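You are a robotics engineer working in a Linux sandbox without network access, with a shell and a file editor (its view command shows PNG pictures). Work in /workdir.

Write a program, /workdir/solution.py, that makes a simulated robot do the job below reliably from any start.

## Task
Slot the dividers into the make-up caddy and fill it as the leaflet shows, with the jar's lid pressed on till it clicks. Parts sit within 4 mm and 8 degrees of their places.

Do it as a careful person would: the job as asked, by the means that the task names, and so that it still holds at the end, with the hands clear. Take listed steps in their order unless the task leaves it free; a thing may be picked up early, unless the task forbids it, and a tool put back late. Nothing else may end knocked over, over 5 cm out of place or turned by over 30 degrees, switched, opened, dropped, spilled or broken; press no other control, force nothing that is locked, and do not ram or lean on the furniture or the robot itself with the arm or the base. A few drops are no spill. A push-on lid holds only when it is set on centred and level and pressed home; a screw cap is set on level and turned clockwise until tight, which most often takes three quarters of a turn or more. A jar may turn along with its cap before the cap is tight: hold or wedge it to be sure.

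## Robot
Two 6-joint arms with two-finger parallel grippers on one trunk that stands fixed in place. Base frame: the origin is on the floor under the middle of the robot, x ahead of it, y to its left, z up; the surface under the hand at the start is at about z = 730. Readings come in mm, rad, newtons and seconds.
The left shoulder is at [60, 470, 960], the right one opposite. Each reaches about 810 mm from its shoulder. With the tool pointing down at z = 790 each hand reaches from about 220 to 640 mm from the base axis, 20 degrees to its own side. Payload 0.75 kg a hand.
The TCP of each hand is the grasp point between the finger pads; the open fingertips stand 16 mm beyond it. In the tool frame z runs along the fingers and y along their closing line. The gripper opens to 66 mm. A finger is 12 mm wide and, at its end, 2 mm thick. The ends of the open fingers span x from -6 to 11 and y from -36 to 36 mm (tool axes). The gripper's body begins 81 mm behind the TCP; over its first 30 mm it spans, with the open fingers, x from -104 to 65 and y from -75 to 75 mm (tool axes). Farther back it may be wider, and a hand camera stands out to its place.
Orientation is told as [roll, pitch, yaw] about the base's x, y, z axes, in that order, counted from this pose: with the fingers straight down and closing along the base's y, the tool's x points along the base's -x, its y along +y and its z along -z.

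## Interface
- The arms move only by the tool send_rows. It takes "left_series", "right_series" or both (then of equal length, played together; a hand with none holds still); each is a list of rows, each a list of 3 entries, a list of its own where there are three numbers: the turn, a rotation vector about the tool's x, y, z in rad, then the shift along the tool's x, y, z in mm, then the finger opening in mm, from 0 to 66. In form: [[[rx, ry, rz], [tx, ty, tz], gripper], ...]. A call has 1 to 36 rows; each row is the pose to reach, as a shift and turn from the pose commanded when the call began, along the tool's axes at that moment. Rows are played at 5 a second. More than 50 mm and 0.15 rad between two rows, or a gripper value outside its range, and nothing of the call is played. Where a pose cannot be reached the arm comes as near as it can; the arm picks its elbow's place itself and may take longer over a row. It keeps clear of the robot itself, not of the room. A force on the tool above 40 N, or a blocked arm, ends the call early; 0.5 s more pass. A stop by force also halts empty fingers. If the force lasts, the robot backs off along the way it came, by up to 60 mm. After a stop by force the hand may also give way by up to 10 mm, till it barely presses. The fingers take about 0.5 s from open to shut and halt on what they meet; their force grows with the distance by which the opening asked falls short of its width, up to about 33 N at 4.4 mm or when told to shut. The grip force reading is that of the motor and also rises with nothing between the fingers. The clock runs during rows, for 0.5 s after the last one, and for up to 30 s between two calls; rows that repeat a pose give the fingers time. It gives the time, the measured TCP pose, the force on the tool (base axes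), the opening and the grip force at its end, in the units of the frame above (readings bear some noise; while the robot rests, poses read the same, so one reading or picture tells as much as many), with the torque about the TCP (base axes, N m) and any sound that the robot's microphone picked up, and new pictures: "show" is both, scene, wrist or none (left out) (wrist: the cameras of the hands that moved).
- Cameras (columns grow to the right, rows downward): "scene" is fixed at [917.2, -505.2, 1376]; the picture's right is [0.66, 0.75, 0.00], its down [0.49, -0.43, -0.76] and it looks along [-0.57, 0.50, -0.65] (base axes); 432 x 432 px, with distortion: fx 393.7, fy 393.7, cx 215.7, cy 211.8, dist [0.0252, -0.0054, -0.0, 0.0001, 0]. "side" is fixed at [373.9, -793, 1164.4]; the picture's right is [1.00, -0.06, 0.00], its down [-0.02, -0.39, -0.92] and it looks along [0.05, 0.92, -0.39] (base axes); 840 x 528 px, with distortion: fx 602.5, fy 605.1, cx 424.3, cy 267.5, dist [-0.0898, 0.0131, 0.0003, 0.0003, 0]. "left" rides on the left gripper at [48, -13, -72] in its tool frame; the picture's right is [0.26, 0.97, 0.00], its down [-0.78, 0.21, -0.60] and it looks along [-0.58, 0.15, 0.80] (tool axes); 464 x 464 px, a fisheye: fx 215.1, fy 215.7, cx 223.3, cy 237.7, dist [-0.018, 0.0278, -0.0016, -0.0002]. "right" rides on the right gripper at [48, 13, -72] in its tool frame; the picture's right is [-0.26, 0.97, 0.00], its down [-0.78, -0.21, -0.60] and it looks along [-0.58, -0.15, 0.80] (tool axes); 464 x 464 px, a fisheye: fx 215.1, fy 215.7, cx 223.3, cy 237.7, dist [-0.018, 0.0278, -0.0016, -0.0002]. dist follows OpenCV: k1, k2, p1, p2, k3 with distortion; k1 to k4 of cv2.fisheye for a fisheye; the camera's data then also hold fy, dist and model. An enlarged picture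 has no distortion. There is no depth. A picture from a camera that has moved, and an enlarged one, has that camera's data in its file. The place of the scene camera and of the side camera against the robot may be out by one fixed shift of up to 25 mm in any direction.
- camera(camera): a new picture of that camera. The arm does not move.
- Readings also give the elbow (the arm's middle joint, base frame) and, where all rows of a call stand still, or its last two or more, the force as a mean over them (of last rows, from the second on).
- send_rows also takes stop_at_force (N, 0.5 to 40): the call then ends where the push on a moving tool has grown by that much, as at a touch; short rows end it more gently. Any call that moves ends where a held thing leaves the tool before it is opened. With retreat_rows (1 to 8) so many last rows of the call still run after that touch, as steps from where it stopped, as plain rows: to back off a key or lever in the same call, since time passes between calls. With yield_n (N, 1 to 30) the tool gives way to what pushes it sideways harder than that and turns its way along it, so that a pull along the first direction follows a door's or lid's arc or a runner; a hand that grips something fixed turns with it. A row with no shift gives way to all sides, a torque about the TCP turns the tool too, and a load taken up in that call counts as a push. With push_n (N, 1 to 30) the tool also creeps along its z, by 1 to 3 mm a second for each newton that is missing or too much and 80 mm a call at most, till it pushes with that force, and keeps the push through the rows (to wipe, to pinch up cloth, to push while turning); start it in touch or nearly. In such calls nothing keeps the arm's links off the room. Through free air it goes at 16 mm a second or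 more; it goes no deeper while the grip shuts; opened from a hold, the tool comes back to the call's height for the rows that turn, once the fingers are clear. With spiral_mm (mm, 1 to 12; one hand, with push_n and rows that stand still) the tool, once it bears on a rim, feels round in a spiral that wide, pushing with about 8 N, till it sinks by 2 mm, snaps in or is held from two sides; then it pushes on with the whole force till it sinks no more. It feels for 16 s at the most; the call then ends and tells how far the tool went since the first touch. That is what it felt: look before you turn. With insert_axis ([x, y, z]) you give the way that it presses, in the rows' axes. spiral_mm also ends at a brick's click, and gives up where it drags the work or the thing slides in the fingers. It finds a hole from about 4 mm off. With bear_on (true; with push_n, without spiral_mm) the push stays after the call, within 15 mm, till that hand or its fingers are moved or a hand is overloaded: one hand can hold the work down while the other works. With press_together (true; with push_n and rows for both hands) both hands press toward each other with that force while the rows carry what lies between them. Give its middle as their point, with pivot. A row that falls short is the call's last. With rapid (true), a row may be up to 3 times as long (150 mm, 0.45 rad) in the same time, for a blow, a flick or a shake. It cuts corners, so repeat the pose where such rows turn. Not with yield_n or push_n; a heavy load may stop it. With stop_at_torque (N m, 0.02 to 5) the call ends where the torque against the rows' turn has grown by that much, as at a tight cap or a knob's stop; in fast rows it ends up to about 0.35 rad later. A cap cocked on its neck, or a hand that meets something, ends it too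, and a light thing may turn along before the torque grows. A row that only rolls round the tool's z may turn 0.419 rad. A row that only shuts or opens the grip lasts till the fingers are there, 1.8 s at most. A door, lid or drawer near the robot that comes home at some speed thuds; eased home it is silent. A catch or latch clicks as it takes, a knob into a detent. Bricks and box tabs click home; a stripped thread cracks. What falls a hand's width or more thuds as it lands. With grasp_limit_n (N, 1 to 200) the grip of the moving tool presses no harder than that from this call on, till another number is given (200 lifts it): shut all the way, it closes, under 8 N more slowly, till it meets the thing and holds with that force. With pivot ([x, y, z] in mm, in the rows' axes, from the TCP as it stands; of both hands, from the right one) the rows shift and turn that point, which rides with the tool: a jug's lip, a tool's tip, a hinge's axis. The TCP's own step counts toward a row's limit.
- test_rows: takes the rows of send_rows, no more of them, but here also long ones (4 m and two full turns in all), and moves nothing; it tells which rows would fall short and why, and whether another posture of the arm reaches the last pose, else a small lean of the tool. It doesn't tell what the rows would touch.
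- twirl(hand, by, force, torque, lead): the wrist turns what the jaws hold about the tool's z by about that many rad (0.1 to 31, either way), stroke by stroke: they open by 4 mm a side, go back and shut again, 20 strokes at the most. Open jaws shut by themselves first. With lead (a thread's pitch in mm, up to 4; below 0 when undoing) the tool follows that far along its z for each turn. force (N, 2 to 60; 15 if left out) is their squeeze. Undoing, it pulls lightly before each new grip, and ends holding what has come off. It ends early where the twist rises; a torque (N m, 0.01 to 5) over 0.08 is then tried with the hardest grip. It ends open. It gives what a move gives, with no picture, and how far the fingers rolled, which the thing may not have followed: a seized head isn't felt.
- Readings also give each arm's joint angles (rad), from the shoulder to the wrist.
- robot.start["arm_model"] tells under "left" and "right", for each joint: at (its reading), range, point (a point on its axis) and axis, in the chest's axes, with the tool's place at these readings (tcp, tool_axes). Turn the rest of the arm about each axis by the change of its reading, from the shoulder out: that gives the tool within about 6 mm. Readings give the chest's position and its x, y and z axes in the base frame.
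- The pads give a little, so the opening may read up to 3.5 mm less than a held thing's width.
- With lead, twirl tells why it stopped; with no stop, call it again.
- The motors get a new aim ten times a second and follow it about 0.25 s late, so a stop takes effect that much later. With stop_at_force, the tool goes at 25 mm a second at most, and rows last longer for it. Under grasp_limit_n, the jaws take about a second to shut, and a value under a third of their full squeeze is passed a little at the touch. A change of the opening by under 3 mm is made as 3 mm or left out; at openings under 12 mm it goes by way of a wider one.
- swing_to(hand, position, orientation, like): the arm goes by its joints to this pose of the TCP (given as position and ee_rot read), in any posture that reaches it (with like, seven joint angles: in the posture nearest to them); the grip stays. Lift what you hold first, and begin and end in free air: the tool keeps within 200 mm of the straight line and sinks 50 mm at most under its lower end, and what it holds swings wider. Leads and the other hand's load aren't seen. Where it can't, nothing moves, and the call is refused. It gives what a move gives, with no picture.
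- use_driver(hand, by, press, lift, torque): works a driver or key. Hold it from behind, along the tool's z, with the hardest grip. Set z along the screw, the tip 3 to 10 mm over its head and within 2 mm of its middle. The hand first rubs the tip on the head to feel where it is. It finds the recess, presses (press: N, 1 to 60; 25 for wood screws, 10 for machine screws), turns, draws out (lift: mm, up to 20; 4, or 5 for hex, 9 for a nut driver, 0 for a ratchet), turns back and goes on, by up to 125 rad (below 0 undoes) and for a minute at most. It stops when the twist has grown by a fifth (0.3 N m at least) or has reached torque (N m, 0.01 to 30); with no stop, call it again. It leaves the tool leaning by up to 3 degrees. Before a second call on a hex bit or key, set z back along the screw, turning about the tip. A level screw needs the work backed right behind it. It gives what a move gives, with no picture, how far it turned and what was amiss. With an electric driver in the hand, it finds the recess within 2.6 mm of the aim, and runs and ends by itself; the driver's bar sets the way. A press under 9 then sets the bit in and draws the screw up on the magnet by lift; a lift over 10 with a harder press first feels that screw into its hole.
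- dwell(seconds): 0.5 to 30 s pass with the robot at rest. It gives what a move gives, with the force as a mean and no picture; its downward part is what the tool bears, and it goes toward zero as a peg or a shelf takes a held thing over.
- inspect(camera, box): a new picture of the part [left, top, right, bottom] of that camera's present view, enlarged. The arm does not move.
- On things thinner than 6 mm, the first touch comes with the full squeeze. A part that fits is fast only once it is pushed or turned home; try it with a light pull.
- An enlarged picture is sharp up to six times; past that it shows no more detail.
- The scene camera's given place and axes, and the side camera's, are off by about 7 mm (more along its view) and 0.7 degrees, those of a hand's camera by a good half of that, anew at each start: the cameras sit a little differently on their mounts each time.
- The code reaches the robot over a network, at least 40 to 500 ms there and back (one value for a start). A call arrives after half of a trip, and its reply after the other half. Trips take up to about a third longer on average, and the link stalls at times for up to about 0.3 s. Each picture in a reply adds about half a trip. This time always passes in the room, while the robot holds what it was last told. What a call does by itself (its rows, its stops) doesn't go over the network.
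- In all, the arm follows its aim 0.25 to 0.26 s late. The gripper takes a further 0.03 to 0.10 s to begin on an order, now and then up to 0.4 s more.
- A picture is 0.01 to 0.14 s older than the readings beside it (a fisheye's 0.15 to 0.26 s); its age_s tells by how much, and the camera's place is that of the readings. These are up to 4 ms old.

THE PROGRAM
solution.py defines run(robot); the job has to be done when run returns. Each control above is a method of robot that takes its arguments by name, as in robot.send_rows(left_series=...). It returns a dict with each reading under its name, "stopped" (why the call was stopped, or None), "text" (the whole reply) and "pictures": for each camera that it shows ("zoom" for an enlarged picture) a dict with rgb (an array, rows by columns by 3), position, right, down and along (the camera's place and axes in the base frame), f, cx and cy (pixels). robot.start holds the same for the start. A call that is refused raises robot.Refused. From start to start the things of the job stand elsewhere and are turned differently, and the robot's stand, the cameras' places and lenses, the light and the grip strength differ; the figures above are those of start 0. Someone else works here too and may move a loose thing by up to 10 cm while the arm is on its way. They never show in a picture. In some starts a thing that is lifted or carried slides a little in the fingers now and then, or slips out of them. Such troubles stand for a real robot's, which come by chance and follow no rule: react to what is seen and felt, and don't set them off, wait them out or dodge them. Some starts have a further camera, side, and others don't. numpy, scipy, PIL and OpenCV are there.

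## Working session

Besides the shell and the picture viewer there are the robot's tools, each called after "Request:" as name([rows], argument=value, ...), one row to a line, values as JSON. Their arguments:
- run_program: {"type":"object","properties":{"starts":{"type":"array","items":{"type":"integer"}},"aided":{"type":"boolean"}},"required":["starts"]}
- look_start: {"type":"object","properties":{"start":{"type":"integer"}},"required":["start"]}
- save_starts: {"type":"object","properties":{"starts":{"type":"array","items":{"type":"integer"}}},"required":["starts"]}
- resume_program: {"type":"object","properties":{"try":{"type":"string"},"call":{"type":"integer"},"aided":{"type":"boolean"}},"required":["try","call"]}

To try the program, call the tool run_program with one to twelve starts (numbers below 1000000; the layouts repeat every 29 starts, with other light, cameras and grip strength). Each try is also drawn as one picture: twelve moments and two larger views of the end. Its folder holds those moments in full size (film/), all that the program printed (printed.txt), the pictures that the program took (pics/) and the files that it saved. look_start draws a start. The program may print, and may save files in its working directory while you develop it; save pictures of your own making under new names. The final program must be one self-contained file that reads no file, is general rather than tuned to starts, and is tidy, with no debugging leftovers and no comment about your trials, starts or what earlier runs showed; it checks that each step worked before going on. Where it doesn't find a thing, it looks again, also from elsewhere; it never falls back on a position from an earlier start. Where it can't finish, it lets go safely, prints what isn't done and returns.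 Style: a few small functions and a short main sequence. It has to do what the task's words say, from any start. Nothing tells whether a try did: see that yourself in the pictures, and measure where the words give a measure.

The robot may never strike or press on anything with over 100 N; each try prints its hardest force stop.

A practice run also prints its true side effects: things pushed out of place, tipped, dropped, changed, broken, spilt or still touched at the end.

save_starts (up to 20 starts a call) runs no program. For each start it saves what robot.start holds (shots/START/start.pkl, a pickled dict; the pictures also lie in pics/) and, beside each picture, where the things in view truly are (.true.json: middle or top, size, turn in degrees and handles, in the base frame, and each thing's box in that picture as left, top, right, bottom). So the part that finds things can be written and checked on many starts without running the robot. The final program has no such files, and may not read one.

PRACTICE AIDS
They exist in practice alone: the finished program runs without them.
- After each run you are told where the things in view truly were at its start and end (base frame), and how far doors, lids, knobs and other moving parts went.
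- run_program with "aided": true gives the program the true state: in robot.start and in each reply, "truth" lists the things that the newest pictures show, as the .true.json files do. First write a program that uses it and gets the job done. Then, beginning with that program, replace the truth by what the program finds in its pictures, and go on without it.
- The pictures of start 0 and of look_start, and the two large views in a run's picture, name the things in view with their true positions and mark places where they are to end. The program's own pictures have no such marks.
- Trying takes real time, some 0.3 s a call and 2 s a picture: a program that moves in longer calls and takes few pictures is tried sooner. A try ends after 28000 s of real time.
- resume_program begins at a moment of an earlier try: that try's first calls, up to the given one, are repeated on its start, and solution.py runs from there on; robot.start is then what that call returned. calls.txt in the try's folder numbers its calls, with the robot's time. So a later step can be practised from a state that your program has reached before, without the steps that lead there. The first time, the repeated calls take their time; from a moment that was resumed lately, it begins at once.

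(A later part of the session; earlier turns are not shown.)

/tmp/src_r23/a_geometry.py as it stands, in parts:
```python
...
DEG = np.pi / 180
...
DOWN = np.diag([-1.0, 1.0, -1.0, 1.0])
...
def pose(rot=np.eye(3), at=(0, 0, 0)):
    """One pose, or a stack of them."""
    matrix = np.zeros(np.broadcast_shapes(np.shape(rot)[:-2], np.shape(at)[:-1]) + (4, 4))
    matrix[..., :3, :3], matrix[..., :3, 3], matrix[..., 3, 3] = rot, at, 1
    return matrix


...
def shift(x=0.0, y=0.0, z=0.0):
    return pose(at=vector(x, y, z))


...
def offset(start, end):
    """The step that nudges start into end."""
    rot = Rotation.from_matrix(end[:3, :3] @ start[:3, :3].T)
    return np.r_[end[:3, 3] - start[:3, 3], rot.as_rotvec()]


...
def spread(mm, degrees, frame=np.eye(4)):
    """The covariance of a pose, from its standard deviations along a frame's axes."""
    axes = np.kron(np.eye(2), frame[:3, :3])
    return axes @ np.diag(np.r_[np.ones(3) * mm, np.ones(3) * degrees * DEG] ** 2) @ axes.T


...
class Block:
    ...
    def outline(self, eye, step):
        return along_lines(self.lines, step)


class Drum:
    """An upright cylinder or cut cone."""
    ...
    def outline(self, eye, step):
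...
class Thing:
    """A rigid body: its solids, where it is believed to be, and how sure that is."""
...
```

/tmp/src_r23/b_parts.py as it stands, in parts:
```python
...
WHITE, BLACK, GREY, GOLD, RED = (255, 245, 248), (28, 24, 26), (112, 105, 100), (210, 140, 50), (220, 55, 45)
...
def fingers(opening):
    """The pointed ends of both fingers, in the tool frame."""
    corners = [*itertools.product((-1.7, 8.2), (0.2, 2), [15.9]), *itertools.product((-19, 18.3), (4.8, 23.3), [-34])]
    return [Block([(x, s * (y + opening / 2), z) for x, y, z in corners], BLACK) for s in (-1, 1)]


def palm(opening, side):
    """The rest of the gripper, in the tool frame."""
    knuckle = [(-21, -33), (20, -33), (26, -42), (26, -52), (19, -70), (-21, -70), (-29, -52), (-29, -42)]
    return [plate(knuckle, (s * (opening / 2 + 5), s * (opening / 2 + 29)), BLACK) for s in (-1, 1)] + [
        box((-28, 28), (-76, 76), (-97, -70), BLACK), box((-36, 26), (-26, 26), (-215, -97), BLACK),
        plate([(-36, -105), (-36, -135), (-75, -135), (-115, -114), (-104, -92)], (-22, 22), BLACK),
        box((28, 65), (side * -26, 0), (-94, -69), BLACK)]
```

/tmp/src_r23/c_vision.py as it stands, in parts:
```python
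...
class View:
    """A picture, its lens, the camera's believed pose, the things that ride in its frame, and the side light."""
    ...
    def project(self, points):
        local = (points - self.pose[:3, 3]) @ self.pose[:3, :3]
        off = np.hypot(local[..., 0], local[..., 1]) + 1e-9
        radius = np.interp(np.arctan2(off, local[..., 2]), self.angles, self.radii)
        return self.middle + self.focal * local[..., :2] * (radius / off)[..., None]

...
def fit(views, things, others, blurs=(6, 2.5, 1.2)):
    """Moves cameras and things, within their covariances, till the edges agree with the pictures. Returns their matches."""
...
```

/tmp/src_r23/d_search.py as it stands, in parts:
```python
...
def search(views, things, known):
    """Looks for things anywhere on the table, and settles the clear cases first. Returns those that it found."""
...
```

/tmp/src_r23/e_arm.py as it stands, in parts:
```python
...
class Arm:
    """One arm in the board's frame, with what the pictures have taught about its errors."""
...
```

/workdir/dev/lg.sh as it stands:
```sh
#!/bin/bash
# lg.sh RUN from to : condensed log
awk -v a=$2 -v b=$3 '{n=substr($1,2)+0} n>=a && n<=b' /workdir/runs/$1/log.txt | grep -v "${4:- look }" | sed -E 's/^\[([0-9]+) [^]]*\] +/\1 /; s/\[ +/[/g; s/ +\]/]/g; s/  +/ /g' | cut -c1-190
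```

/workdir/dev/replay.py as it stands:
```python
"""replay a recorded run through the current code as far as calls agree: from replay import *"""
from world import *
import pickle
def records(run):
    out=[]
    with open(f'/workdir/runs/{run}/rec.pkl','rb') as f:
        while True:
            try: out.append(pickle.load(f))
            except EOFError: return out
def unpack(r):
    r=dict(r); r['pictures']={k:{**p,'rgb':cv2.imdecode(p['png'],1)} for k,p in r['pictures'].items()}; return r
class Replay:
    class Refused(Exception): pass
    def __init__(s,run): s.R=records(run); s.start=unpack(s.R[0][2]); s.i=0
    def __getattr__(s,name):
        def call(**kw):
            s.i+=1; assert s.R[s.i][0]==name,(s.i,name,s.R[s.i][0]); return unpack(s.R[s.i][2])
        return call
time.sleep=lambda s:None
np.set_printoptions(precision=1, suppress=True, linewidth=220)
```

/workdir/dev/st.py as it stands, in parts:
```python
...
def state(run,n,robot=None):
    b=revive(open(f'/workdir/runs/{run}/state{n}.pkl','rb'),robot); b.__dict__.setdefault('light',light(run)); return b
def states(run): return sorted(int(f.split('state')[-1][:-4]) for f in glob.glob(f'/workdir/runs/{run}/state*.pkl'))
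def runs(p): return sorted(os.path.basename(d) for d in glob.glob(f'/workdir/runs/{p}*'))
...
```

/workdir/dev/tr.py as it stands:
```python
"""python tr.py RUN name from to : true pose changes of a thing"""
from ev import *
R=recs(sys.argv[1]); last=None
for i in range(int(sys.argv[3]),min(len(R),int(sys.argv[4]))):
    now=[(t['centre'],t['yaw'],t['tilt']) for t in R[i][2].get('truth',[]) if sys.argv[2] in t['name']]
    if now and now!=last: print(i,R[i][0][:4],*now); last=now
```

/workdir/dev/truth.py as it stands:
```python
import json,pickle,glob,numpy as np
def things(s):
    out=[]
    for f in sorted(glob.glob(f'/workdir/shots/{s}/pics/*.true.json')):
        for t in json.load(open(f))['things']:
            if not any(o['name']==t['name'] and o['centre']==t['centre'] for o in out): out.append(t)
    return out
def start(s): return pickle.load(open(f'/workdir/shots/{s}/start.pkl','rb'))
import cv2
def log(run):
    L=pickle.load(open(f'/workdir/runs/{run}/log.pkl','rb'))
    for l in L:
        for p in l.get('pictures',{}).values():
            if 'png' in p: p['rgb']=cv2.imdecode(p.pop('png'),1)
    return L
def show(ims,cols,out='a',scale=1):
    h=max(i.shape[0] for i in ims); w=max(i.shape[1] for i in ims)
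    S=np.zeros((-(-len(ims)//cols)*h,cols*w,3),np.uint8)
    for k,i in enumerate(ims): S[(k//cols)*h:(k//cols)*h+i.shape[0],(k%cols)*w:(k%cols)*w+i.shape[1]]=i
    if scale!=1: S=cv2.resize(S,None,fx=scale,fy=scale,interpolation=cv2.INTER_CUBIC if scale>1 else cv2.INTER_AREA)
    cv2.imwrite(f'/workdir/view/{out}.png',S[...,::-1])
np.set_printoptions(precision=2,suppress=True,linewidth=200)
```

View /workdir/view/a.png

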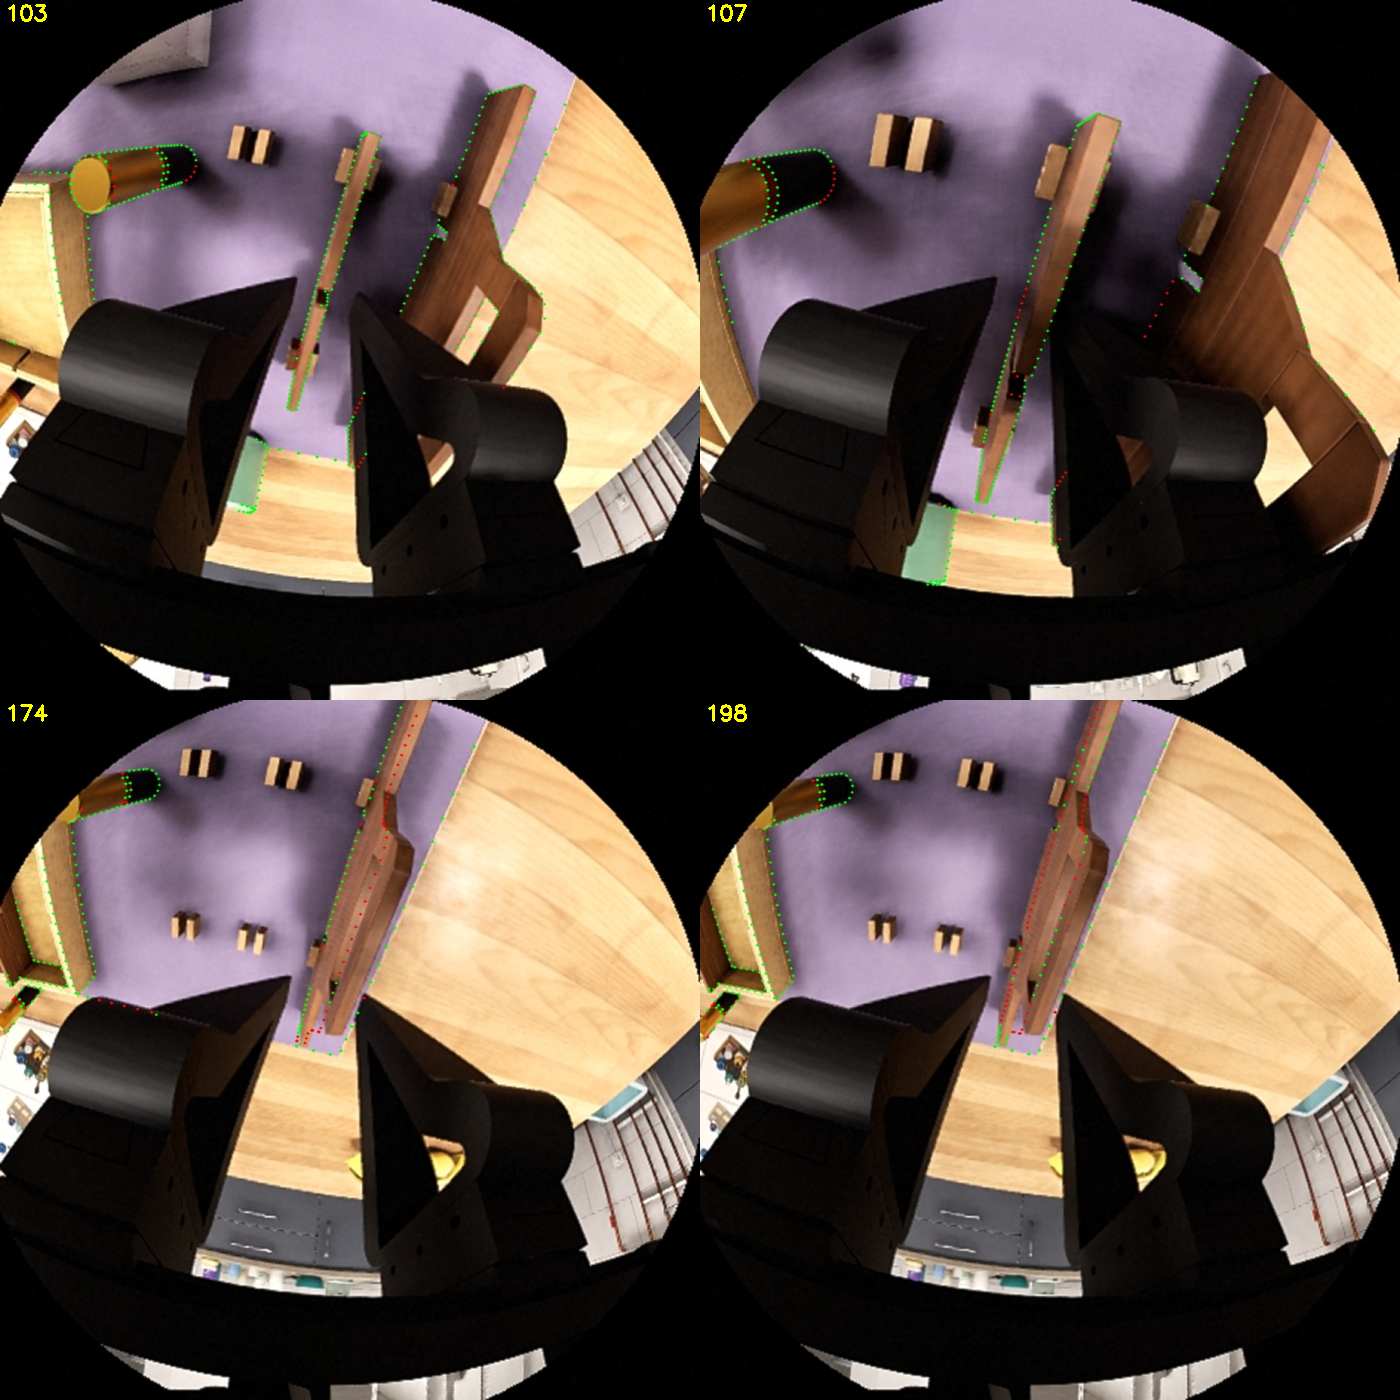

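```bash
cd /workdir/dev; cat > t75.py <<'E'
"""max upward force while reaching, per grasp"""
import sys,glob,re,numpy as np
for pre in sys.argv[1:]:
  for d in sorted(glob.glob(f'../runs/{pre}*')):
    g=None
    for l in open(d+'/log.txt'):
        if ' grasp ' in l: g=l.strip(); fz=[]; 
        m=re.search(r'\] +([lr]) \d+r at \[(.*?)\] off \[(.*?)\]\[(.*?)\] F \[(.*?)\] w (\S+)',l)
        if g and m:
            at=np.array(m[2].split(),float); F=np.array(m[5].split(),float); w=float(m[6]); op=float(re.search(r'opening=([\d.]+)',g)[1])
            if m[1]==re.search(r' (left|right) ',g)[1][0]:
                if w<op-4 and fz:
                    k=max(fz,key=lambda x:x[0])
                    if k[0]>13 or ('short' in g and abs(at[0]+268)<6 and pre>='021'): print(d[8:],re.sub(r'\[(\d+) .*?\] +grasp',r'\1',g).replace(', edgewise=False','').replace('Grip',''),k[0],k[1])
                    g=None
                else: fz.append((F[2],at))
E
python t75.py 019 020 021 023 | cut -c1-150; sed -n 1,110p ../src/f_plan.py
```

```text
021_start192 50 short divider cost 2.8 left (x=-16, z=22, width=5, opening=20) lean 0 4.7 [-270.3  -13.5   92.2]
021_start264 51 short divider cost 2.5 left (x=-16, z=22, width=5, opening=20) lean 0 4.7 [-267.4  -14.8   83.2]
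021_start268 86 short divider cost 6.0 left (x=-16, z=22, width=5, opening=20) lean 36 5.7 [-269.3  -17.4   32.9]
021_start271 104 short divider cost 2.8 left (x=-16, z=22, width=5, opening=20) lean 6 4.8 [-268.3  -13.6   32.5]
021_start273 122 short divider cost 4.1 left (x=-16, z=22, width=5, opening=20) lean 36 4.7 [-267.6  -19.7   32.3]
021_start274 160 short divider cost 7.4 left (x=16, z=22, width=5, opening=20) lean -36 4.5 [-268.5  -23.5   28. ]
021_start279 100 short divider cost 2.7 left (x=-16, z=22, width=5, opening=20) lean 0 4.4 [-269.   -12.7   31.7]
021_start280 85 short divider cost 3.2 left (x=-16, z=22, width=5, opening=20) lean 24 4.6 [-269.8  -18.4   94.9]
021_start282 170 short divider cost 7.8 left (x=44, z=22, width=5, opening=20) lean -42 5.2 [-268.3  -51.7   59.1]
021_start286 63 short divider cost 3.2 left (x=-16, z=22, width=5, opening=20) lean 12 4.2 [-267.9  -13.9   82.6]
021_start289 75 short divider cost 2.6 left (x=-16, z=22, width=5, opening=20) lean 6 4.1 [-269.7  -16.1   85.2]
023_start319 55 short divider cost 3.3 left (x=-16, z=22, width=5, opening=20) lean 18 4.9 [-267.8  -15.6   83. ]
023_start320 48 short divider cost 2.6 left (x=-16, z=22, width=5, opening=20) lean 0 5.0 [-269.7  -12.9   71.7]
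023_start321 54 short divider cost 2.7 left (x=-16, z=22, width=5, opening=20) lean 6 5.3 [-196.2   21.7  346.4]
023_start324 67 short divider cost 3.7 left (x=-16, z=22, width=5, opening=20) lean 24 4.4 [-267.9  -17.9   88. ]
023_start325 51 short divider cost 2.7 left (x=-16, z=22, width=5, opening=20) lean 6 3.5 [-267.7  -15.2   72.4]
023_start328 107 short divider cost 2.9 left (x=-16, z=22, width=5, opening=20) lean 24 4.0 [-268.  -18.   32.]
023_start330 77 short divider cost 3.6 left (x=-16, z=22, width=5, opening=20) lean 30 4.4 [-270.5  -19.1   80.8]
023_start333 52 short divider cost 2.6 left (x=-16, z=22, width=5, opening=20) lean 6 4.2 [-267.4  -15.4   83.3]
023_start334 99 short divider cost 2.6 left (x=-16, z=22, width=5, opening=20) lean 0 38.7 [-267.2  -11.5   34.5]
023_start334 133 short divider cost 3.3 left (x=-16, z=22, width=5, opening=20) lean 0 26.1 [-267.2  -11.9   34.7]
023_start334 839 cold cream jar cost 4.9 left (x=0, z=46, width=55, opening=66) lean 60 18.8 [ 107.7 -136.5   37.9]
023_start334 957 gold lipstick cost 7.2 right (x=0, z=16, width=20, opening=30) lean 84 16.8 [ 93.7 -52.2  20.8]
023_start336 67 short divider cost 3.3 left (x=-16, z=22, width=5, opening=20) lean 12 4.5 [-267.9  -14.8   83.8]


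# ---------------------------------------------------------------- planning

HARD = 9
PADS = np.array([3, 0, 10])
LEANS = np.arange(-138, 139, 6) * DEG
SWIVELS = np.arange(-18, 19, 6) * DEG
Grip = namedtuple("Grip", "x z width opening edgewise", defaults=[False])

GRIPS = {
    "short divider": [Grip(x, 22, 5, 20) for x in (-16, 16, -44, 44)] + [Grip(x, 18, 36, 48, True) for x in (-25, 25)],
    "handle divider": [Grip(x, z, 6, 24) for x, z in ((0, 87), (-38, 82), (38, 82))]
    + [Grip(x, 89, 14, 26, True) for x in (-20, 20)],
    "cotton pad jar": [Grip(0, z, 54, 66) for z in (44, 14)],
    "toner bottle": [Grip(0, 106, 26, 42), Grip(0, 72, 54, 66), Grip(0, 35, 54, 66)],
    "brush stand": [Grip(0, z, 56, 66) for z in (45, 14)] + [Grip(-3, 47, 56, 66)],
    "jar lid": [Grip(0, 22, 18, 34), Grip(0, 9, 56, 66)],
    "closed jar": [Grip(0, 74.5, 18, 34), Grip(0, 30, 54, 66)],
    "blusher brush": [Grip(0, z, 12, 40) for z in (68, 90, 58, 46, 20)],
    "cold cream jar": [Grip(0, z, 55, 66) for z in (46, 14)],
    "cologne bottle": [Grip(0, 70, 26, 40), Grip(0, 35, 52, 66), Grip(0, 16, 52, 66)],
    "lipstick holder": [Grip(0, z, 58, 66) for z in (44, 14)],
    "gold lipstick": [Grip(0, z, 20, 30) for z in (53, 59, 35, 16)],
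}


@cache
def hand_feelers(width, opening, side):
    """Points on the open hand, and on its fingers when shut to a width."""
    return np.vstack([Thing("hand", [solid]).feelers for solid in fingers(width) + fingers(opening) + palm(opening, side)])


@cache
def hand_slab(reach):
    """The hand's side view, drawn out to both sides."""
    return Thing("hand", [plate(solid.corners[:, ::2], (-reach, reach), BLACK) for solid in fingers(0)[1:] + palm(0, 1)[1:]])


@cache
def grasps(name):
    """All grips and leans in which the hand fits round a part, with the tool's pose on the part."""
    found = []
    for grip in GRIPS[name]:
        face = turn(x=np.pi / 2) @ shift(z=2) if grip.edgewise else pose()
        tools = shift(grip.x, 0, grip.z) @ face @ turn(y=np.pi - LEANS) @ shift(*-PADS)
        gaps = clearance(apply(tools, hand_feelers(grip.width + 4, grip.opening, 1)), [Thing(name, SHAPES[name])])
        found += [(grip, lean, tool) for lean, tool, gap in zip(LEANS, tools, gaps) if gap > 0.5]
    grips, leans, tools = zip(*found)
    return grips, np.array(leans), np.array(tools)


def swivelled(tools, angle):
    """Tool poses, turned about the vertical through the pads."""
    return nudged(tools @ shift(*PADS), vector(0, 0, 0, 0, 0, angle)) @ shift(*-PADS)


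def crowding(gap):
    return np.where(gap > -0.7, 3 / np.maximum(gap, 0.5) + 12 * (0.5 - gap).clip(0), np.inf)


def strain(arm, tools):
    """How near tool poses are to full stretch and to the joints' limits; inf beyond them."""
    joints = arm.solve(tools)
    room = np.minimum(joints - LOWEST, HIGHEST - joints).min(-1)
    _, _, elbow, twist, wrist, roll = np.moveaxis(joints, -1, 0)
    costs = 0.15 / (np.abs(room) + 0.06) + 0.1 * (twist ** 2 + roll ** 2) + 0.6 / elbow ** 4 + 0.06 / wrist ** 2
    return np.where(room > 0, costs, np.inf)


def effort(arm, tools, grip, out, obstacles):
    """How awkward it is to come to tool poses against a direction; inf where it cannot be done."""
    ways = shift(*np.outer(out, (0, 30, 90)))[:, None] @ tools
    costs = strain(arm, ways).max(0)
    costs[(tools[:, :3, 2] @ out > -0.15) | (np.abs(tools[:, :3, 1] @ out) > 0.55)] = np.inf
    sound = costs < np.inf
    if sound.any() and obstacles:
        points = apply(ways[:2, sound], hand_feelers(grip.width, grip.opening, arm.side))
        costs[sound] += crowding(clearance(points, obstacles).min(0))
    return costs


def passing(grip, giver, takers):
    """How awkward it is for two hands to hold a part at once. They shut the same way, unless the giver holds it edgewise."""
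    takers, hand = inverse(giver) @ takers, hand_slab(76 if grip.edgewise else 9)
    points = apply(takers, np.unique(hand.feelers * (1, grip.edgewise, 1), axis=0))
    costs = 3 + 4 * crowding(clearance(points, [hand]) - 7) + 5 * (-0.5 - takers[..., 2, 2]).clip(0)
    return np.where(grip.edgewise | (np.abs(takers[..., 1, 1]) > 0.98), costs, np.inf)


@cache
def handovers(name):
    grips, _, tools = grasps(name)
    return np.array([passing(grip, tool, turn(z=[0, np.pi])[:, None] @ tools).min(0) for grip, tool in zip(grips, tools)])


def free_spots(part, obstacles):
    """Poses on the mat where a part can be stood for a while."""
    poses = shift(*np.mgrid[-320:321:20, -120:121:20].reshape(2, -1))
    standing = [thing for thing in obstacles if thing.name not in ("table", "board")]
    room = clearance(apply(poses, np.outer((8, 25, 60), UP)), standing, 70.0) - part.high[0]
    room -= norm(poses[:, :2, 3] - (0, -100), axis=1) / 10
    spots = []
    while len(spots) < 4 and room.max() > 0 and part.name in STABLE:
        spots.append(poses[room.argmax()])
        room[norm(poses[:, :2, 3] - spots[-1][:2, 3], axis=1) < 70] = 0
    return [spot @ turn(z=angle * DEG) for spot in spots for angle in ((0, 30, 60) if "holder" in part.name else (0,))]


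def meeting(arms, tools):
```

```bash
cd /workdir/dev; cat st.py; cat > t76.py <<'E'
from st import *
import glob
for pre in sys.argv[1:]:
  for run in runs(pre):
    f=sorted(glob.glob(f'../runs/{run}/state*.pkl'),key=lambda s:int(s.split('state')[-1][:-4]))[0]
    b=state(run,int(f.split('state')[-1][:-4]))
    R=records(run)[0][2]
    print(run,*[six(offset(Arm(b.arms[0].robot,a.name,a.base).mount,a.mount)) for a in b.arms])
E
python t76.py 023 021; ls ../runs/023_start334 ../runs/023_start334/film; python tr.py 023_start334 "handle divider" 100 230 | awk 'NR%4==0' | head -20
```

```text
"""loading saved benches with the current code"""
from replay import *
import io,lab
def revive(f,robot=None):
    class Loader(pickle.Unpickler):
        def persistent_load(s,n): return robot if n=='ROBOT' else None if n=='NONE' else getattr(lab,n)
    o=Loader(f).load(); b=o[0] if isinstance(o,tuple) else o
    for t in b.scenery+b.fixtures+b.parts: at=t.pose; t.__dict__.pop('skin',0); t.__dict__.pop('feelers',0); t.__init__(t.name,SHAPES[t.name],at)
    if not hasattr(b,'steps'): b.steps=[b.seated[s.part] if s.part in b.seated and b.seated[s.part].base is not b.board else s for s in leaflet_steps(b.tray,b.parts)]; b.close_ups=[]
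    return o
def light(run): f=f'/tmp/light_{run}.npy'; return np.load(f) if os.path.exists(f) else np.zeros(3)
def state(run,n,robot=None):
    b=revive(open(f'/workdir/runs/{run}/state{n}.pkl','rb'),robot); b.__dict__.setdefault('light',light(run)); return b
def states(run): return sorted(int(f.split('state')[-1][:-4]) for f in glob.glob(f'/workdir/runs/{run}/state*.pkl'))
def runs(p): return sorted(os.path.basename(d) for d in glob.glob(f'/workdir/runs/{p}*'))
class Tape:
    """a robot that plays a record back from call i on, whatever moves are asked for"""
    class Refused(Exception): pass
    def __init__(s,run,i=0): s.R=records(run); s.start=unpack(s.R[0][2]); s.i=i
    def send_rows(s,**kw):
        j=s.i
        while j+1<len(s.R) and s.R[j+1][0]=='send_rows': j+=1
        return next(s.R[k][2] for k in range(j,-1,-1) if s.R[k][0] in ('send_rows','start'))
    def camera(s,camera,box=None):
        s.i+=1
        while s.R[s.i][0]=='send_rows': s.i+=1
        assert s.R[s.i][1]['camera']==camera; return unpack(s.R[s.i][2])
    inspect=camera
def spy(name):
    calls=[]; f=getattr(lab,name)
    def g(*a,**k): r=f(*a,**k); calls.append((a,r)); return r
    setattr(lab,name,g); return calls
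../runs/023_start334:
calls.txt
film
film.png
log.txt
ov
pics
printed.txt
rec.pkl
solution.py
state1033.pkl
state1064.pkl
state1095.pkl
state1134.pkl
state1171.pkl
state1201.pkl
state1229.pkl
state1256.pkl
state1286.pkl
state133.pkl
state1331.pkl
state1352.pkl
state1381.pkl
state1410.pkl
state171.pkl
state196.pkl
state218.pkl
state325.pkl
state360.pkl
state37.pkl
state393.pkl
state435.pkl
state468.pkl
state503.pkl
state554.pkl
state586.pkl
state640.pkl
state712.pkl
state781.pkl
state839.pkl
state878.pkl
state910.pkl
state957.pkl
state99.pkl

../runs/023_start334/film:
00_0s.png
01_83s.png
02_177s.png
03_318s.png
04_509s.png
05_779s.png
06_1134s.png
07_1406s.png
08_1732s.png
09_2248s.png
10_2764s.png
11_3341s.png
110 send ([355.0, 387.0, 788.0], 4.0, 1)
141 send ([355.0, 393.0, 788.0], 4.0, 7)
228 send ([435.0, 70.0, 847.0], -85.0, 0)Traceback (most recent call last):
  File "/workdir/dev/t76.py", line 8, in <module>
    print(run,*[six(offset(Arm(b.arms[0].robot,a.name,a.base).mount,a.mount)) for a in b.arms])
                ^^^
NameError: name 'six' is not defined
```

```bash
cd /workdir/dev; cat > t76.py <<'E'
from st import *
for pre in sys.argv[1:]:
  for run in runs(pre):
    b=state(run,states(run)[0])
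    print(run,*[a.mount[:3,3]-(48,-13*a.side,-73.6) for a in b.arms])
E
python t76.py 023 021; python tr.py 023_start334 "handle divider" 0 230 | head -20; python - <<'E'
import cv2,numpy as np
a=cv2.imread('/workdir/runs/023_start334/film/03_318s.png'); print(a.shape)
E
```

```text
023_start319 [ 8.3  1.9 -2.5] [-0.7 -1.7  1.5]
023_start320 [-7.3  2.   7.5] [ 2.7  1.4 -4.9]
023_start321 [-1.8 -1.5  1.6] [-4.7  5.   7.2]
023_start324 [-0.2 -3.   3.1] [ 0.8 -0.5  2.6]
023_start325 [-3.2 -2.2  7.6] [ 3.3  1.6 -1.4]
023_start328 [ 1.6 -1.7 -0.3] [-0.1  0.4  2.1]
023_start330 [-3.  -2.3  1.7] [-3.1 -2.9  4.6]
023_start333 [ 0.9 -2.5 -3.9] [-1.  -3.1  2.6]
023_start334 [-2.1  1.8  4. ] [-0.3  0.7  4.3]
023_start336 [ 1.9 -2.4  0.7] [-0.3  1.   1.4]
021_start192 [ 5.9 -2.2 -6.6] [-1.3  1.2  2.4]
021_start264 [-0.9 -0.1  0.4] [-1.9 -3.7 -0.7]
021_start268 [-0.8  0.5  3.6] [-5.7 -3.8  7.9]
021_start271 [3.7 0.9 2.4] [ 4.6  4.6 -1.3]
021_start273 [2.7 0.6 2.6] [ 1.2 -2.4  1.8]
021_start274 [-0.6 -0.7 -0.5] [ 4.   6.1 -5.6]
021_start277 [0.5 1.8 4.7] [4.8 1.4 3.4]
021_start279 [-0.9 -4.6  3.9] [ 3.6  0.9 -8.3]
021_start280 [ 2.1 -4.4 -8.3] [ 3.6  3.5 -2.5]
021_start282 [-1.   2.4  2. ] [-0.9 -1.9 -1.6]
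021_start286 [-0.1  2.8 -3.9] [0.1 0.2 0.3]
021_start289 [ 3.  -1.4 -4.8] [4.3 0.2 5.9]
0 star ([355.0, 388.0, 788.0], 4.0, 0)
108 send ([355.0, 389.0, 788.0], 4.0, 1)
109 send ([355.0, 388.0, 788.0], 4.0, 0)
110 send ([355.0, 387.0, 788.0], 4.0, 1)
112 send ([355.0, 389.0, 788.0], 4.0, 1)
115 send ([355.0, 391.0, 788.0], 4.0, 4)
140 send ([355.0, 393.0, 788.0], 4.0, 6)
141 send ([355.0, 393.0, 788.0], 4.0, 7)
178 send ([355.0, 394.0, 788.0], 4.0, 8)
226 send ([356.0, 389.0, 788.0], 4.0, 2)
227 send ([357.0, 389.0, 817.0], 4.0, 1)
228 send ([435.0, 70.0, 847.0], -85.0, 0)
(400, 640, 3)
```

```bash
cd /workdir/dev; cat lab.py replay.py | head -60; ./lg.sh 023_start334 106 108 xxx; cat > t77.py <<'E'
from st import *
ims=[]
for run,n in (('023_start334',107),('023_start334',2),('023_start320',2),('021_start279',2)):
    b=state(run,states(run)[0]); R=records(run); a=b.arms[0]
    pic=unpack(R[n][2])['pictures']['left']; w=R[n-1][2]['left_opening']
    v=View(pic,a.mount,spread(1,1)); im=cv2.resize((255*(v.rgb/255)**.45).astype(np.uint8),None,fx=1.6,fy=1.6,interpolation=cv2.INTER_CUBIC)
    for s in fingers(w)+palm(w,1)[:3]:
        p,_=s.outline(a.mount[:3,3],2)
        for u in v.project(p): cv2.circle(im,tuple(((u+.5)*1.6-.5).round().astype(int).tolist()),1,(0,255,0),-1)
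    ims.append(im)
cv2.imwrite('../view/a.png',np.vstack([np.hstack(ims[:2]),np.hstack(ims[2:])])[...,::-1])
E
python t77.py
```

```text
import os; os.environ['OPENBLAS_NUM_THREADS']='1'
import glob,time,sys
from truth import *
import truth
for _f in sorted(glob.glob(os.environ.get('SRC','/workdir/src')+'/*.py')): exec(compile(open(_f).read(),_f,'exec'))
def campose(c): return pose(np.c_[c['right'],c['down'],c['along']],c['position'])
def ortho(T): return pose(Rotation.from_matrix(T[:3,:3]).as_matrix(),T[:3,3])
def true_board(T):
    A=[];B=[]
    for t in T:
        loc={'handle divider':(-318,0),'jar lid':(275,10),'blusher brush':(325,115),'purple work board':(0,0),'caddy tray':(0,45)}.get(t['name'])
        if loc: A.append(loc);B.append(t['centre'][:2])
    A=np.array(A)@[1,1j];B=np.array(B)@[1,1j]
    r=np.sum((B-B.mean())*np.conj(A-A.mean())); r/=abs(r); c=B.mean()-r*A.mean()
    return shift(c.real,c.imag,740)@turn(z=np.angle(r))
def true_things(s):
    T=truth.things(s); B=true_board(T)
    out=[Thing('board',SHAPES['board'],B),Thing('tray',SHAPES['tray'],B@shift(0,45,0))]
    for t in T:
        if t['name'] in SHAPES and t['tilt']==0:
            out.append(Thing(t['name'],SHAPES[t['name']],shift(*t['centre'][:2],t['foot_top_z'][0])@turn(z=t['yaw']*DEG)))
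    for t in out: t.cov=spread((.4,.4,.02),(.02,.02,.3))
    out[0].cov=spread(.01,.001)
    return out,[Thing('table',SHAPES['table'],B)]
def draw(view,things,others,k=2):
    im=cv2.resize(view.rgb,None,fx=k,fy=k,interpolation=cv2.INTER_CUBIC)
    e=Edges(view,things,others,3); p,m,w=e.match(things,0.9)
    for u,ww in zip(e.pixels,w): cv2.circle(im,tuple((((u+.5)*k-.5)*16).round().astype(int).tolist()),16,(0,255,0) if ww>0.12 else (255,0,0),-1,cv2.LINE_AA,4)
    return im
"""replay a recorded run through the current code as far as calls agree: from replay import *"""
from world import *
import pickle
def records(run):
    out=[]
    with open(f'/workdir/runs/{run}/rec.pkl','rb') as f:
        while True:
            try: out.append(pickle.load(f))
            except EOFError: return out
def unpack(r):
    r=dict(r); r['pictures']={k:{**p,'rgb':cv2.imdecode(p['png'],1)} for k,p in r['pictures'].items()}; return r
class Replay:
    class Refused(Exception): pass
    def __init__(s,run): s.R=records(run); s.start=unpack(s.R[0][2]); s.i=0
    def __getattr__(s,name):
        def call(**kw):
            s.i+=1; assert s.R[s.i][0]==name,(s.i,name,s.R[s.i][0]); return unpack(s.R[s.i][2])
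        return call
time.sleep=lambda s:None
np.set_printoptions(precision=1, suppress=True, linewidth=220)
106 l 7r at [-268.3 -14.4 34.2] off [0.2 -1.2 2.2][-0.3 -0.1 0.1] F [-5.7 1.1 16.2] w 20.0
107 look l 0.87/332 [0.1 0.4 0.4][-0. 0.1 0.1] 
108 l 7r at [-268.3 -12.2 34.6] off [0. 1.2 2.6][0.3 -0.1 -0.1] F [0.3 -4. 22.3] w 20.0Traceback (most recent call last):
  File "/workdir/dev/t77.py", line 5, in <module>
    pic=unpack(R[n][2])['pictures']['left']; w=R[n-1][2]['left_opening']
        ~~~~~~~~~~~~~~~~~~~~~~~~~~~^^^^^^^^
KeyError: 'left'
```

View /workdir/view/a.png

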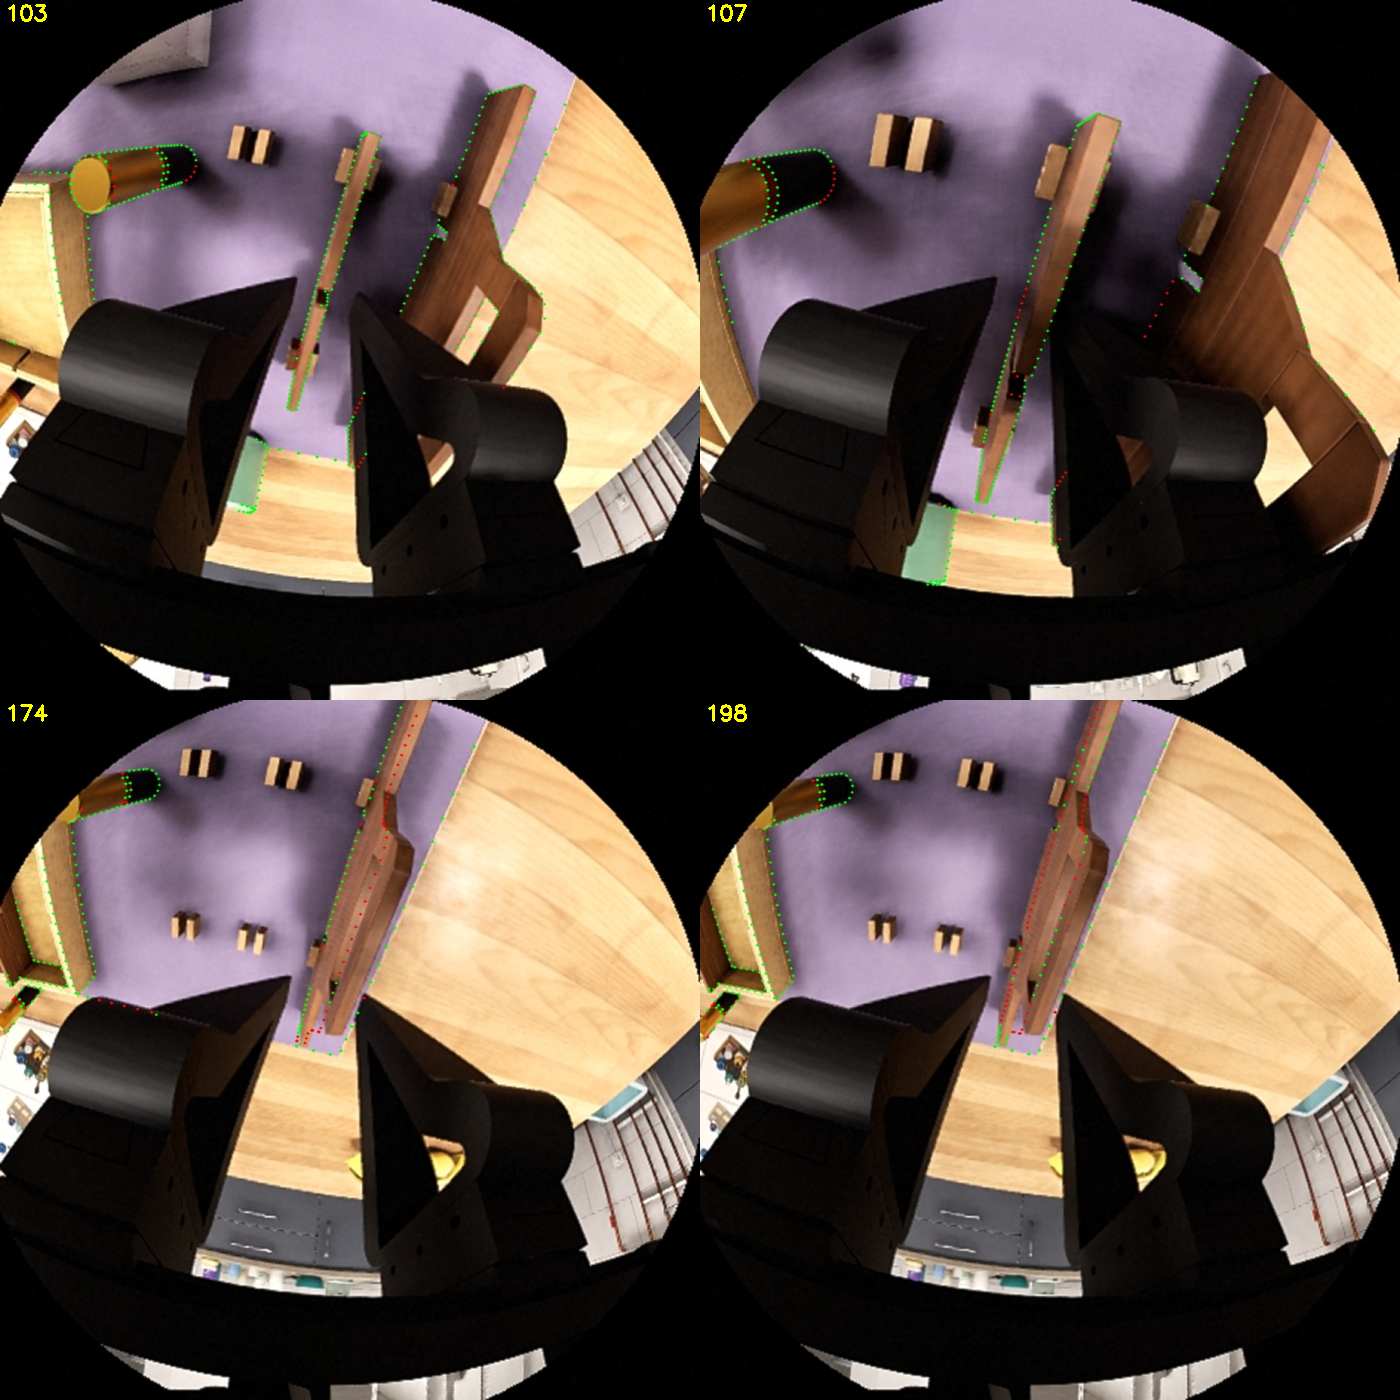

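```bash
cd /workdir/dev; sed -i "s/',2)/',0)/g; s/R\[n-1\]/R[max(n-1,0)]/" t77.py; python t77.py
```

```text
(no output)
```

View /workdir/view/a.png

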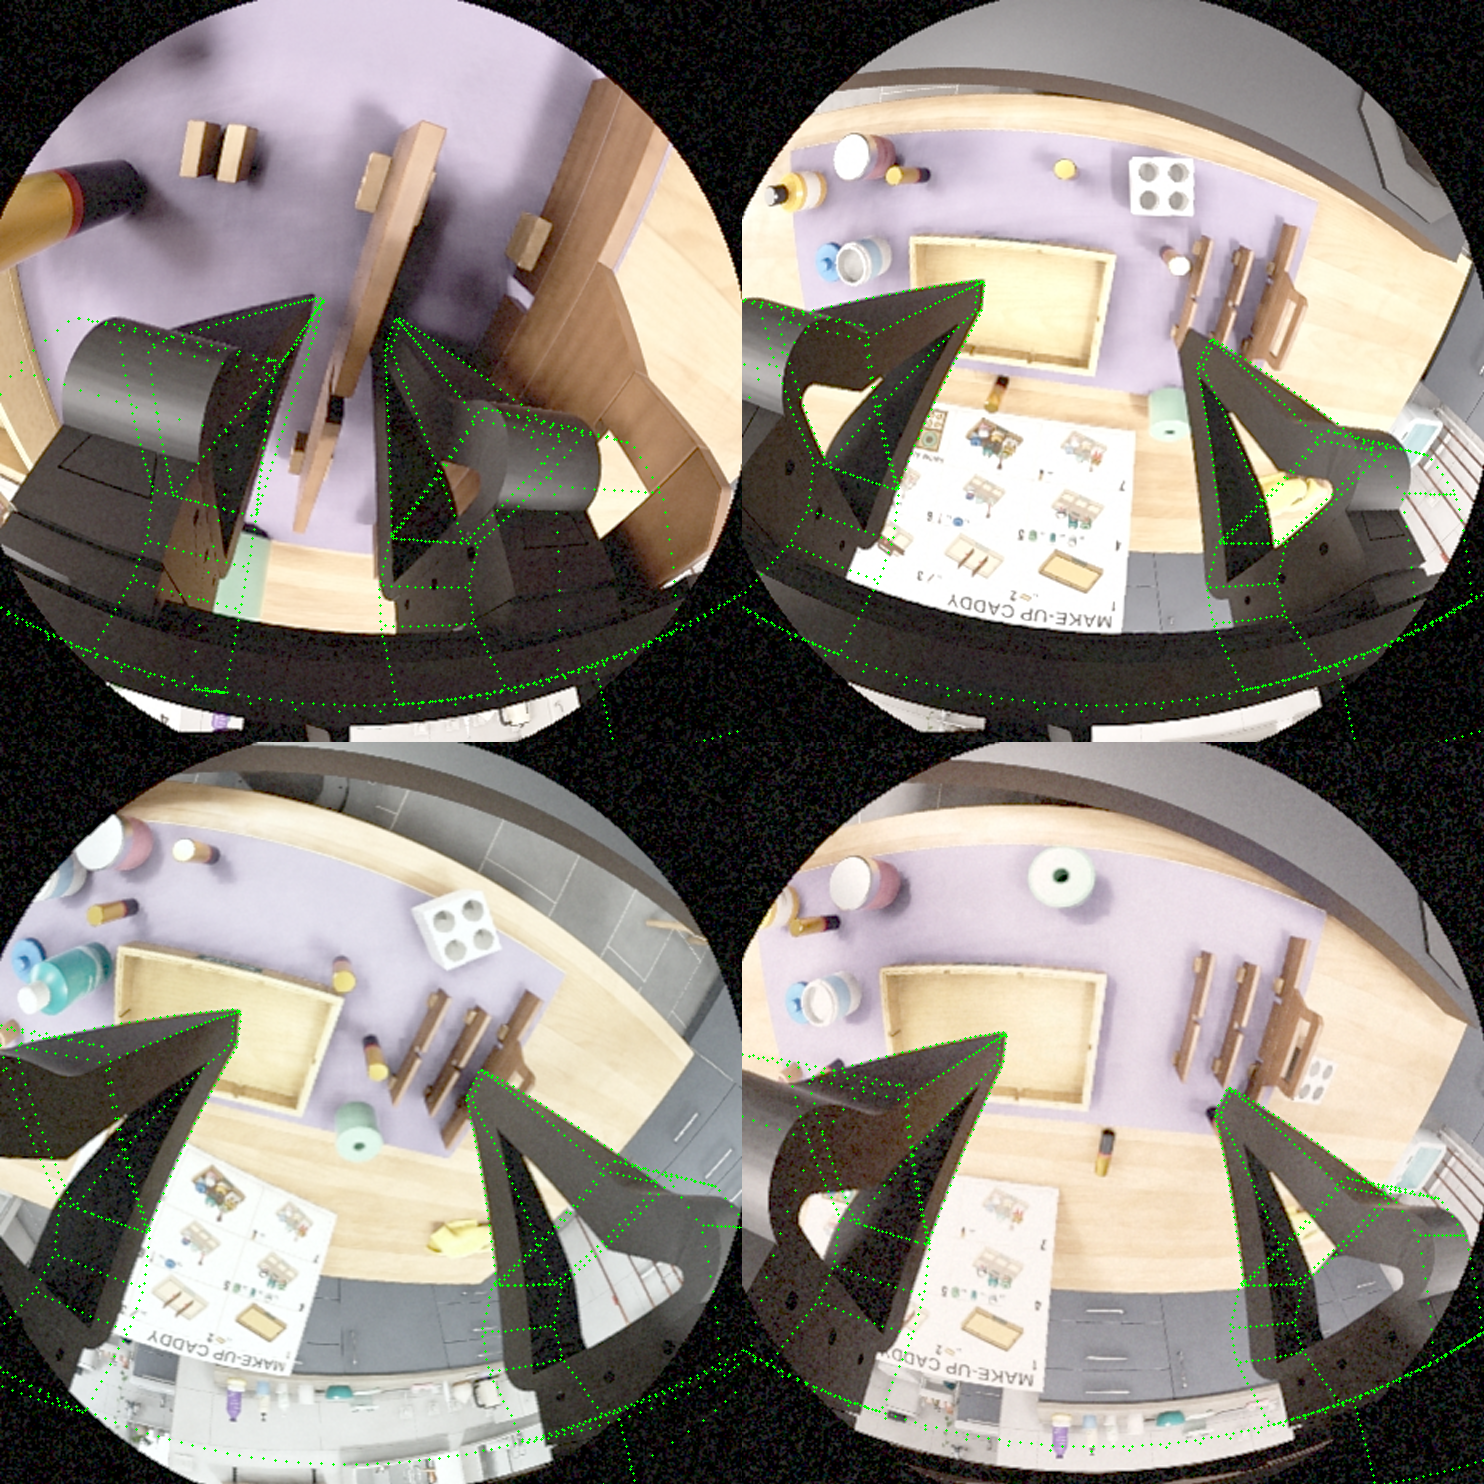

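```bash
cd /workdir/dev; cat > t78.py <<'E'
"""mount benchmark"""
from st import *
def old(mount,pictures,side):
    tips, steps = Thing("fingers", fingers(66), DOWN), []
    rest = Thing("knuckles and backdrop", palm(66, side)[:2] + [Drum(900, 50, 900, 60, WHITE)], DOWN)
    tips.cov = spread(1e-3, 1e-3)
    for picture in pictures:
        view = View(picture, DOWN @ mount, spread(3, 0.25))
        fit([view], [tips], [rest], (8, 4, 2, 1.2))
        steps.append(offset(mount, DOWN @ view.pose))
    return np.median(steps, 0)
def new(mount,pictures,side):
    tips = Thing("fingers", fingers(66), DOWN)
    rest = Thing("knuckles and backdrop", palm(66, side)[:2] + [Drum(900, 50, 900, 60, WHITE)], DOWN)
    tips.cov = spread(1e-3, 1e-3)
    picture={**pictures[0],'rgb':np.mean([p['rgb'] for p in pictures],0).astype(np.uint8)}
    views=[View(picture,DOWN@shift(*g)@mount,spread(5,.25)) for g in itertools.product((0,-7,7),repeat=3)]
    sh=np.array([fit([v],[tips],[rest],(8,4,2,1.2))[v].share for v in views])
    st=np.array([offset(mount,DOWN@v.pose) for v in views]); k=sh.argmax()
    return st[k],sh[k],(norm((st-st[k])[:,:3],axis=1)<1).sum(),sh[norm((st-st[k])[:,:3],axis=1)>1.5].max(initial=0)
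if __name__=='__main__':
  for pre in sys.argv[1:]:
    for run in runs(pre):
      R=records(run)[:40]
      class Rb: start=unpack(R[0][2])
      for name in ('left','right'):
        a=Arm(Rb,name,pose()); P=[unpack(r[2])['pictures'][name] for r in R if name in r[2]['pictures']][:5]
        o=old(a.mount,P,a.side); t=time.process_time(); n,s,c,s2=new(a.mount,P,a.side)
        print(run,name[0],n[:3],n[3:]/DEG,'diff %.1f'%norm((o-n)[:3]),'share %.2f n %d second %.2f t %.1f'%(s,c,s2,time.process_time()-t),flush=True)
E
(python t78.py 023 022 019 > /tmp/m1.txt & python t78.py 021 020 016 > /tmp/m2.txt; wait); cat /tmp/m1.txt /tmp/m2.txt | awk '{for(i=1;i<=NF;i++) if($i=="diff") d=$(i+1); print d, $0}' | sort -rn | head -30;  cat /tmp/m1.txt /tmp/m2.txt | wc -l
```

```text
13.0 023_start334 l [ 2.2  4.7 -7.9] [-0.1  0.   0.1] diff 13.0 share 0.99 n 12 second 0.90 t 0.3
0.2 021_start280 l [ 2.1 -4.6 -8.3] [0.  0.3 0. ] diff 0.2 share 0.99 n 9 second 0.92 t 0.4
0.1 023_start336 l [ 1.9 -2.4  0.7] [-0.1  0.1  0.2] diff 0.1 share 0.99 n 23 second 0.45 t 0.4
0.1 023_start334 r [-0.3  0.7  4.3] [-0.1  0.1  0.1] diff 0.1 share 0.99 n 19 second 0.92 t 0.4
0.1 023_start330 r [-3.1 -2.9  4.7] [ 0.1 -0.1  0. ] diff 0.1 share 0.99 n 17 second 0.92 t 0.4
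0.1 023_start328 r [-0.1  0.5  2.2] [ 0.  -0.1 -0.2] diff 0.1 share 0.99 n 23 second 0.51 t 0.4
0.1 023_start325 l [-3.2 -2.2  7.7] [ 0.2 -0.1 -0. ] diff 0.1 share 0.99 n 21 second 0.90 t 0.4
0.1 023_start321 r [-4.8  5.1  7.3] [-0.2  0.   0.1] diff 0.1 share 0.99 n 16 second 0.92 t 0.4
0.1 023_start320 l [-7.3  2.   7.5] [-0.  -0.1 -0.1] diff 0.1 share 0.99 n 12 second 0.72 t 0.4
0.1 023_start319 l [ 8.4  2.  -2.5] [-0.1  0.1  0.1] diff 0.1 share 0.99 n 13 second 0.89 t 0.4
0.1 022_start315 r [1.1 4.6 0.4] [-0.1 -0.1  0.1] diff 0.1 share 0.99 n 19 second 0.91 t 0.4
0.1 022_start312 l [-0.1 -0.5  8.7] [-0.1 -0.1  0.1] diff 0.1 share 0.99 n 16 second 0.90 t 0.3
0.1 022_start303 l [-1.5  1.2  4. ] [-0.  -0.1  0. ] diff 0.1 share 0.99 n 24 second 0.72 t 0.4
0.1 022_start298 r [-0.3  0.9  4.5] [-0.1 -0.1  0.1] diff 0.1 share 0.99 n 17 second 0.92 t 0.4
0.1 022_start293 l [-0.9  3.7  7.7] [ 0.1 -0.  -0.1] diff 0.1 share 0.99 n 21 second 0.52 t 0.4
0.1 022_start290 r [-0.7 -4.7 -0.5] [ 0.1 -0.1  0.1] diff 0.1 share 0.99 n 16 second 0.54 t 0.4
0.1 022_start277 r [4.8 1.4 3.4] [-0.   0.1  0.1] diff 0.1 share 0.99 n 13 second 0.91 t 0.4
0.1 022_start277 l [0.5 1.8 4.8] [-0.1  0.1  0.1] diff 0.1 share 0.99 n 23 second 0.81 t 0.4
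0.1 021_start289 r [4.3 0.2 6. ] [-0.1  0.4  0. ] diff 0.1 share 0.99 n 18 second 0.42 t 0.4
0.1 021_start286 r [0.1 0.2 0.4] [-0.2 -0.   0.3] diff 0.1 share 0.99 n 23 second 0.92 t 0.4
0.1 021_start282 l [-1.   2.4  2. ] [ 0.1 -0.1 -0. ] diff 0.1 share 0.99 n 24 second 0.92 t 0.4
0.1 021_start279 r [ 3.6  0.9 -8.3] [-0.1  0.   0.2] diff 0.1 share 0.99 n 17 second 0.92 t 0.4
0.1 021_start279 l [-0.9 -4.7  4. ] [0.  0.  0.1] diff 0.1 share 0.99 n 20 second 0.91 t 0.4
0.1 021_start277 r [4.8 1.4 3.4] [-0.   0.1  0.1] diff 0.1 share 0.99 n 14 second 0.91 t 0.4
0.1 021_start277 l [0.5 1.8 4.8] [-0.1  0.1  0.1] diff 0.1 share 0.99 n 23 second 0.84 t 0.4
0.1 021_start274 r [ 4.   6.2 -5.7] [-0.1  0.1  0.1] diff 0.1 share 0.99 n 15 second 0.91 t 0.4
0.1 021_start273 l [2.7 0.6 2.6] [ 0.4  0.2 -0.3] diff 0.1 share 0.99 n 19 second 0.88 t 0.4
0.1 021_start271 r [ 4.6  4.6 -1.3] [ 0.  -0.1  0. ] diff 0.1 share 0.99 n 16 second 0.91 t 0.4
0.1 021_start271 l [3.7 0.9 2.5] [ 0.  -0.   0.1] diff 0.1 share 0.99 n 18 second 0.53 t 0.4
0.1 021_start268 r [-5.7 -3.8  8. ] [-0.1 -0.1  0.2] diff 0.1 share 0.99 n 18 second 0.75 t 0.4
108
```

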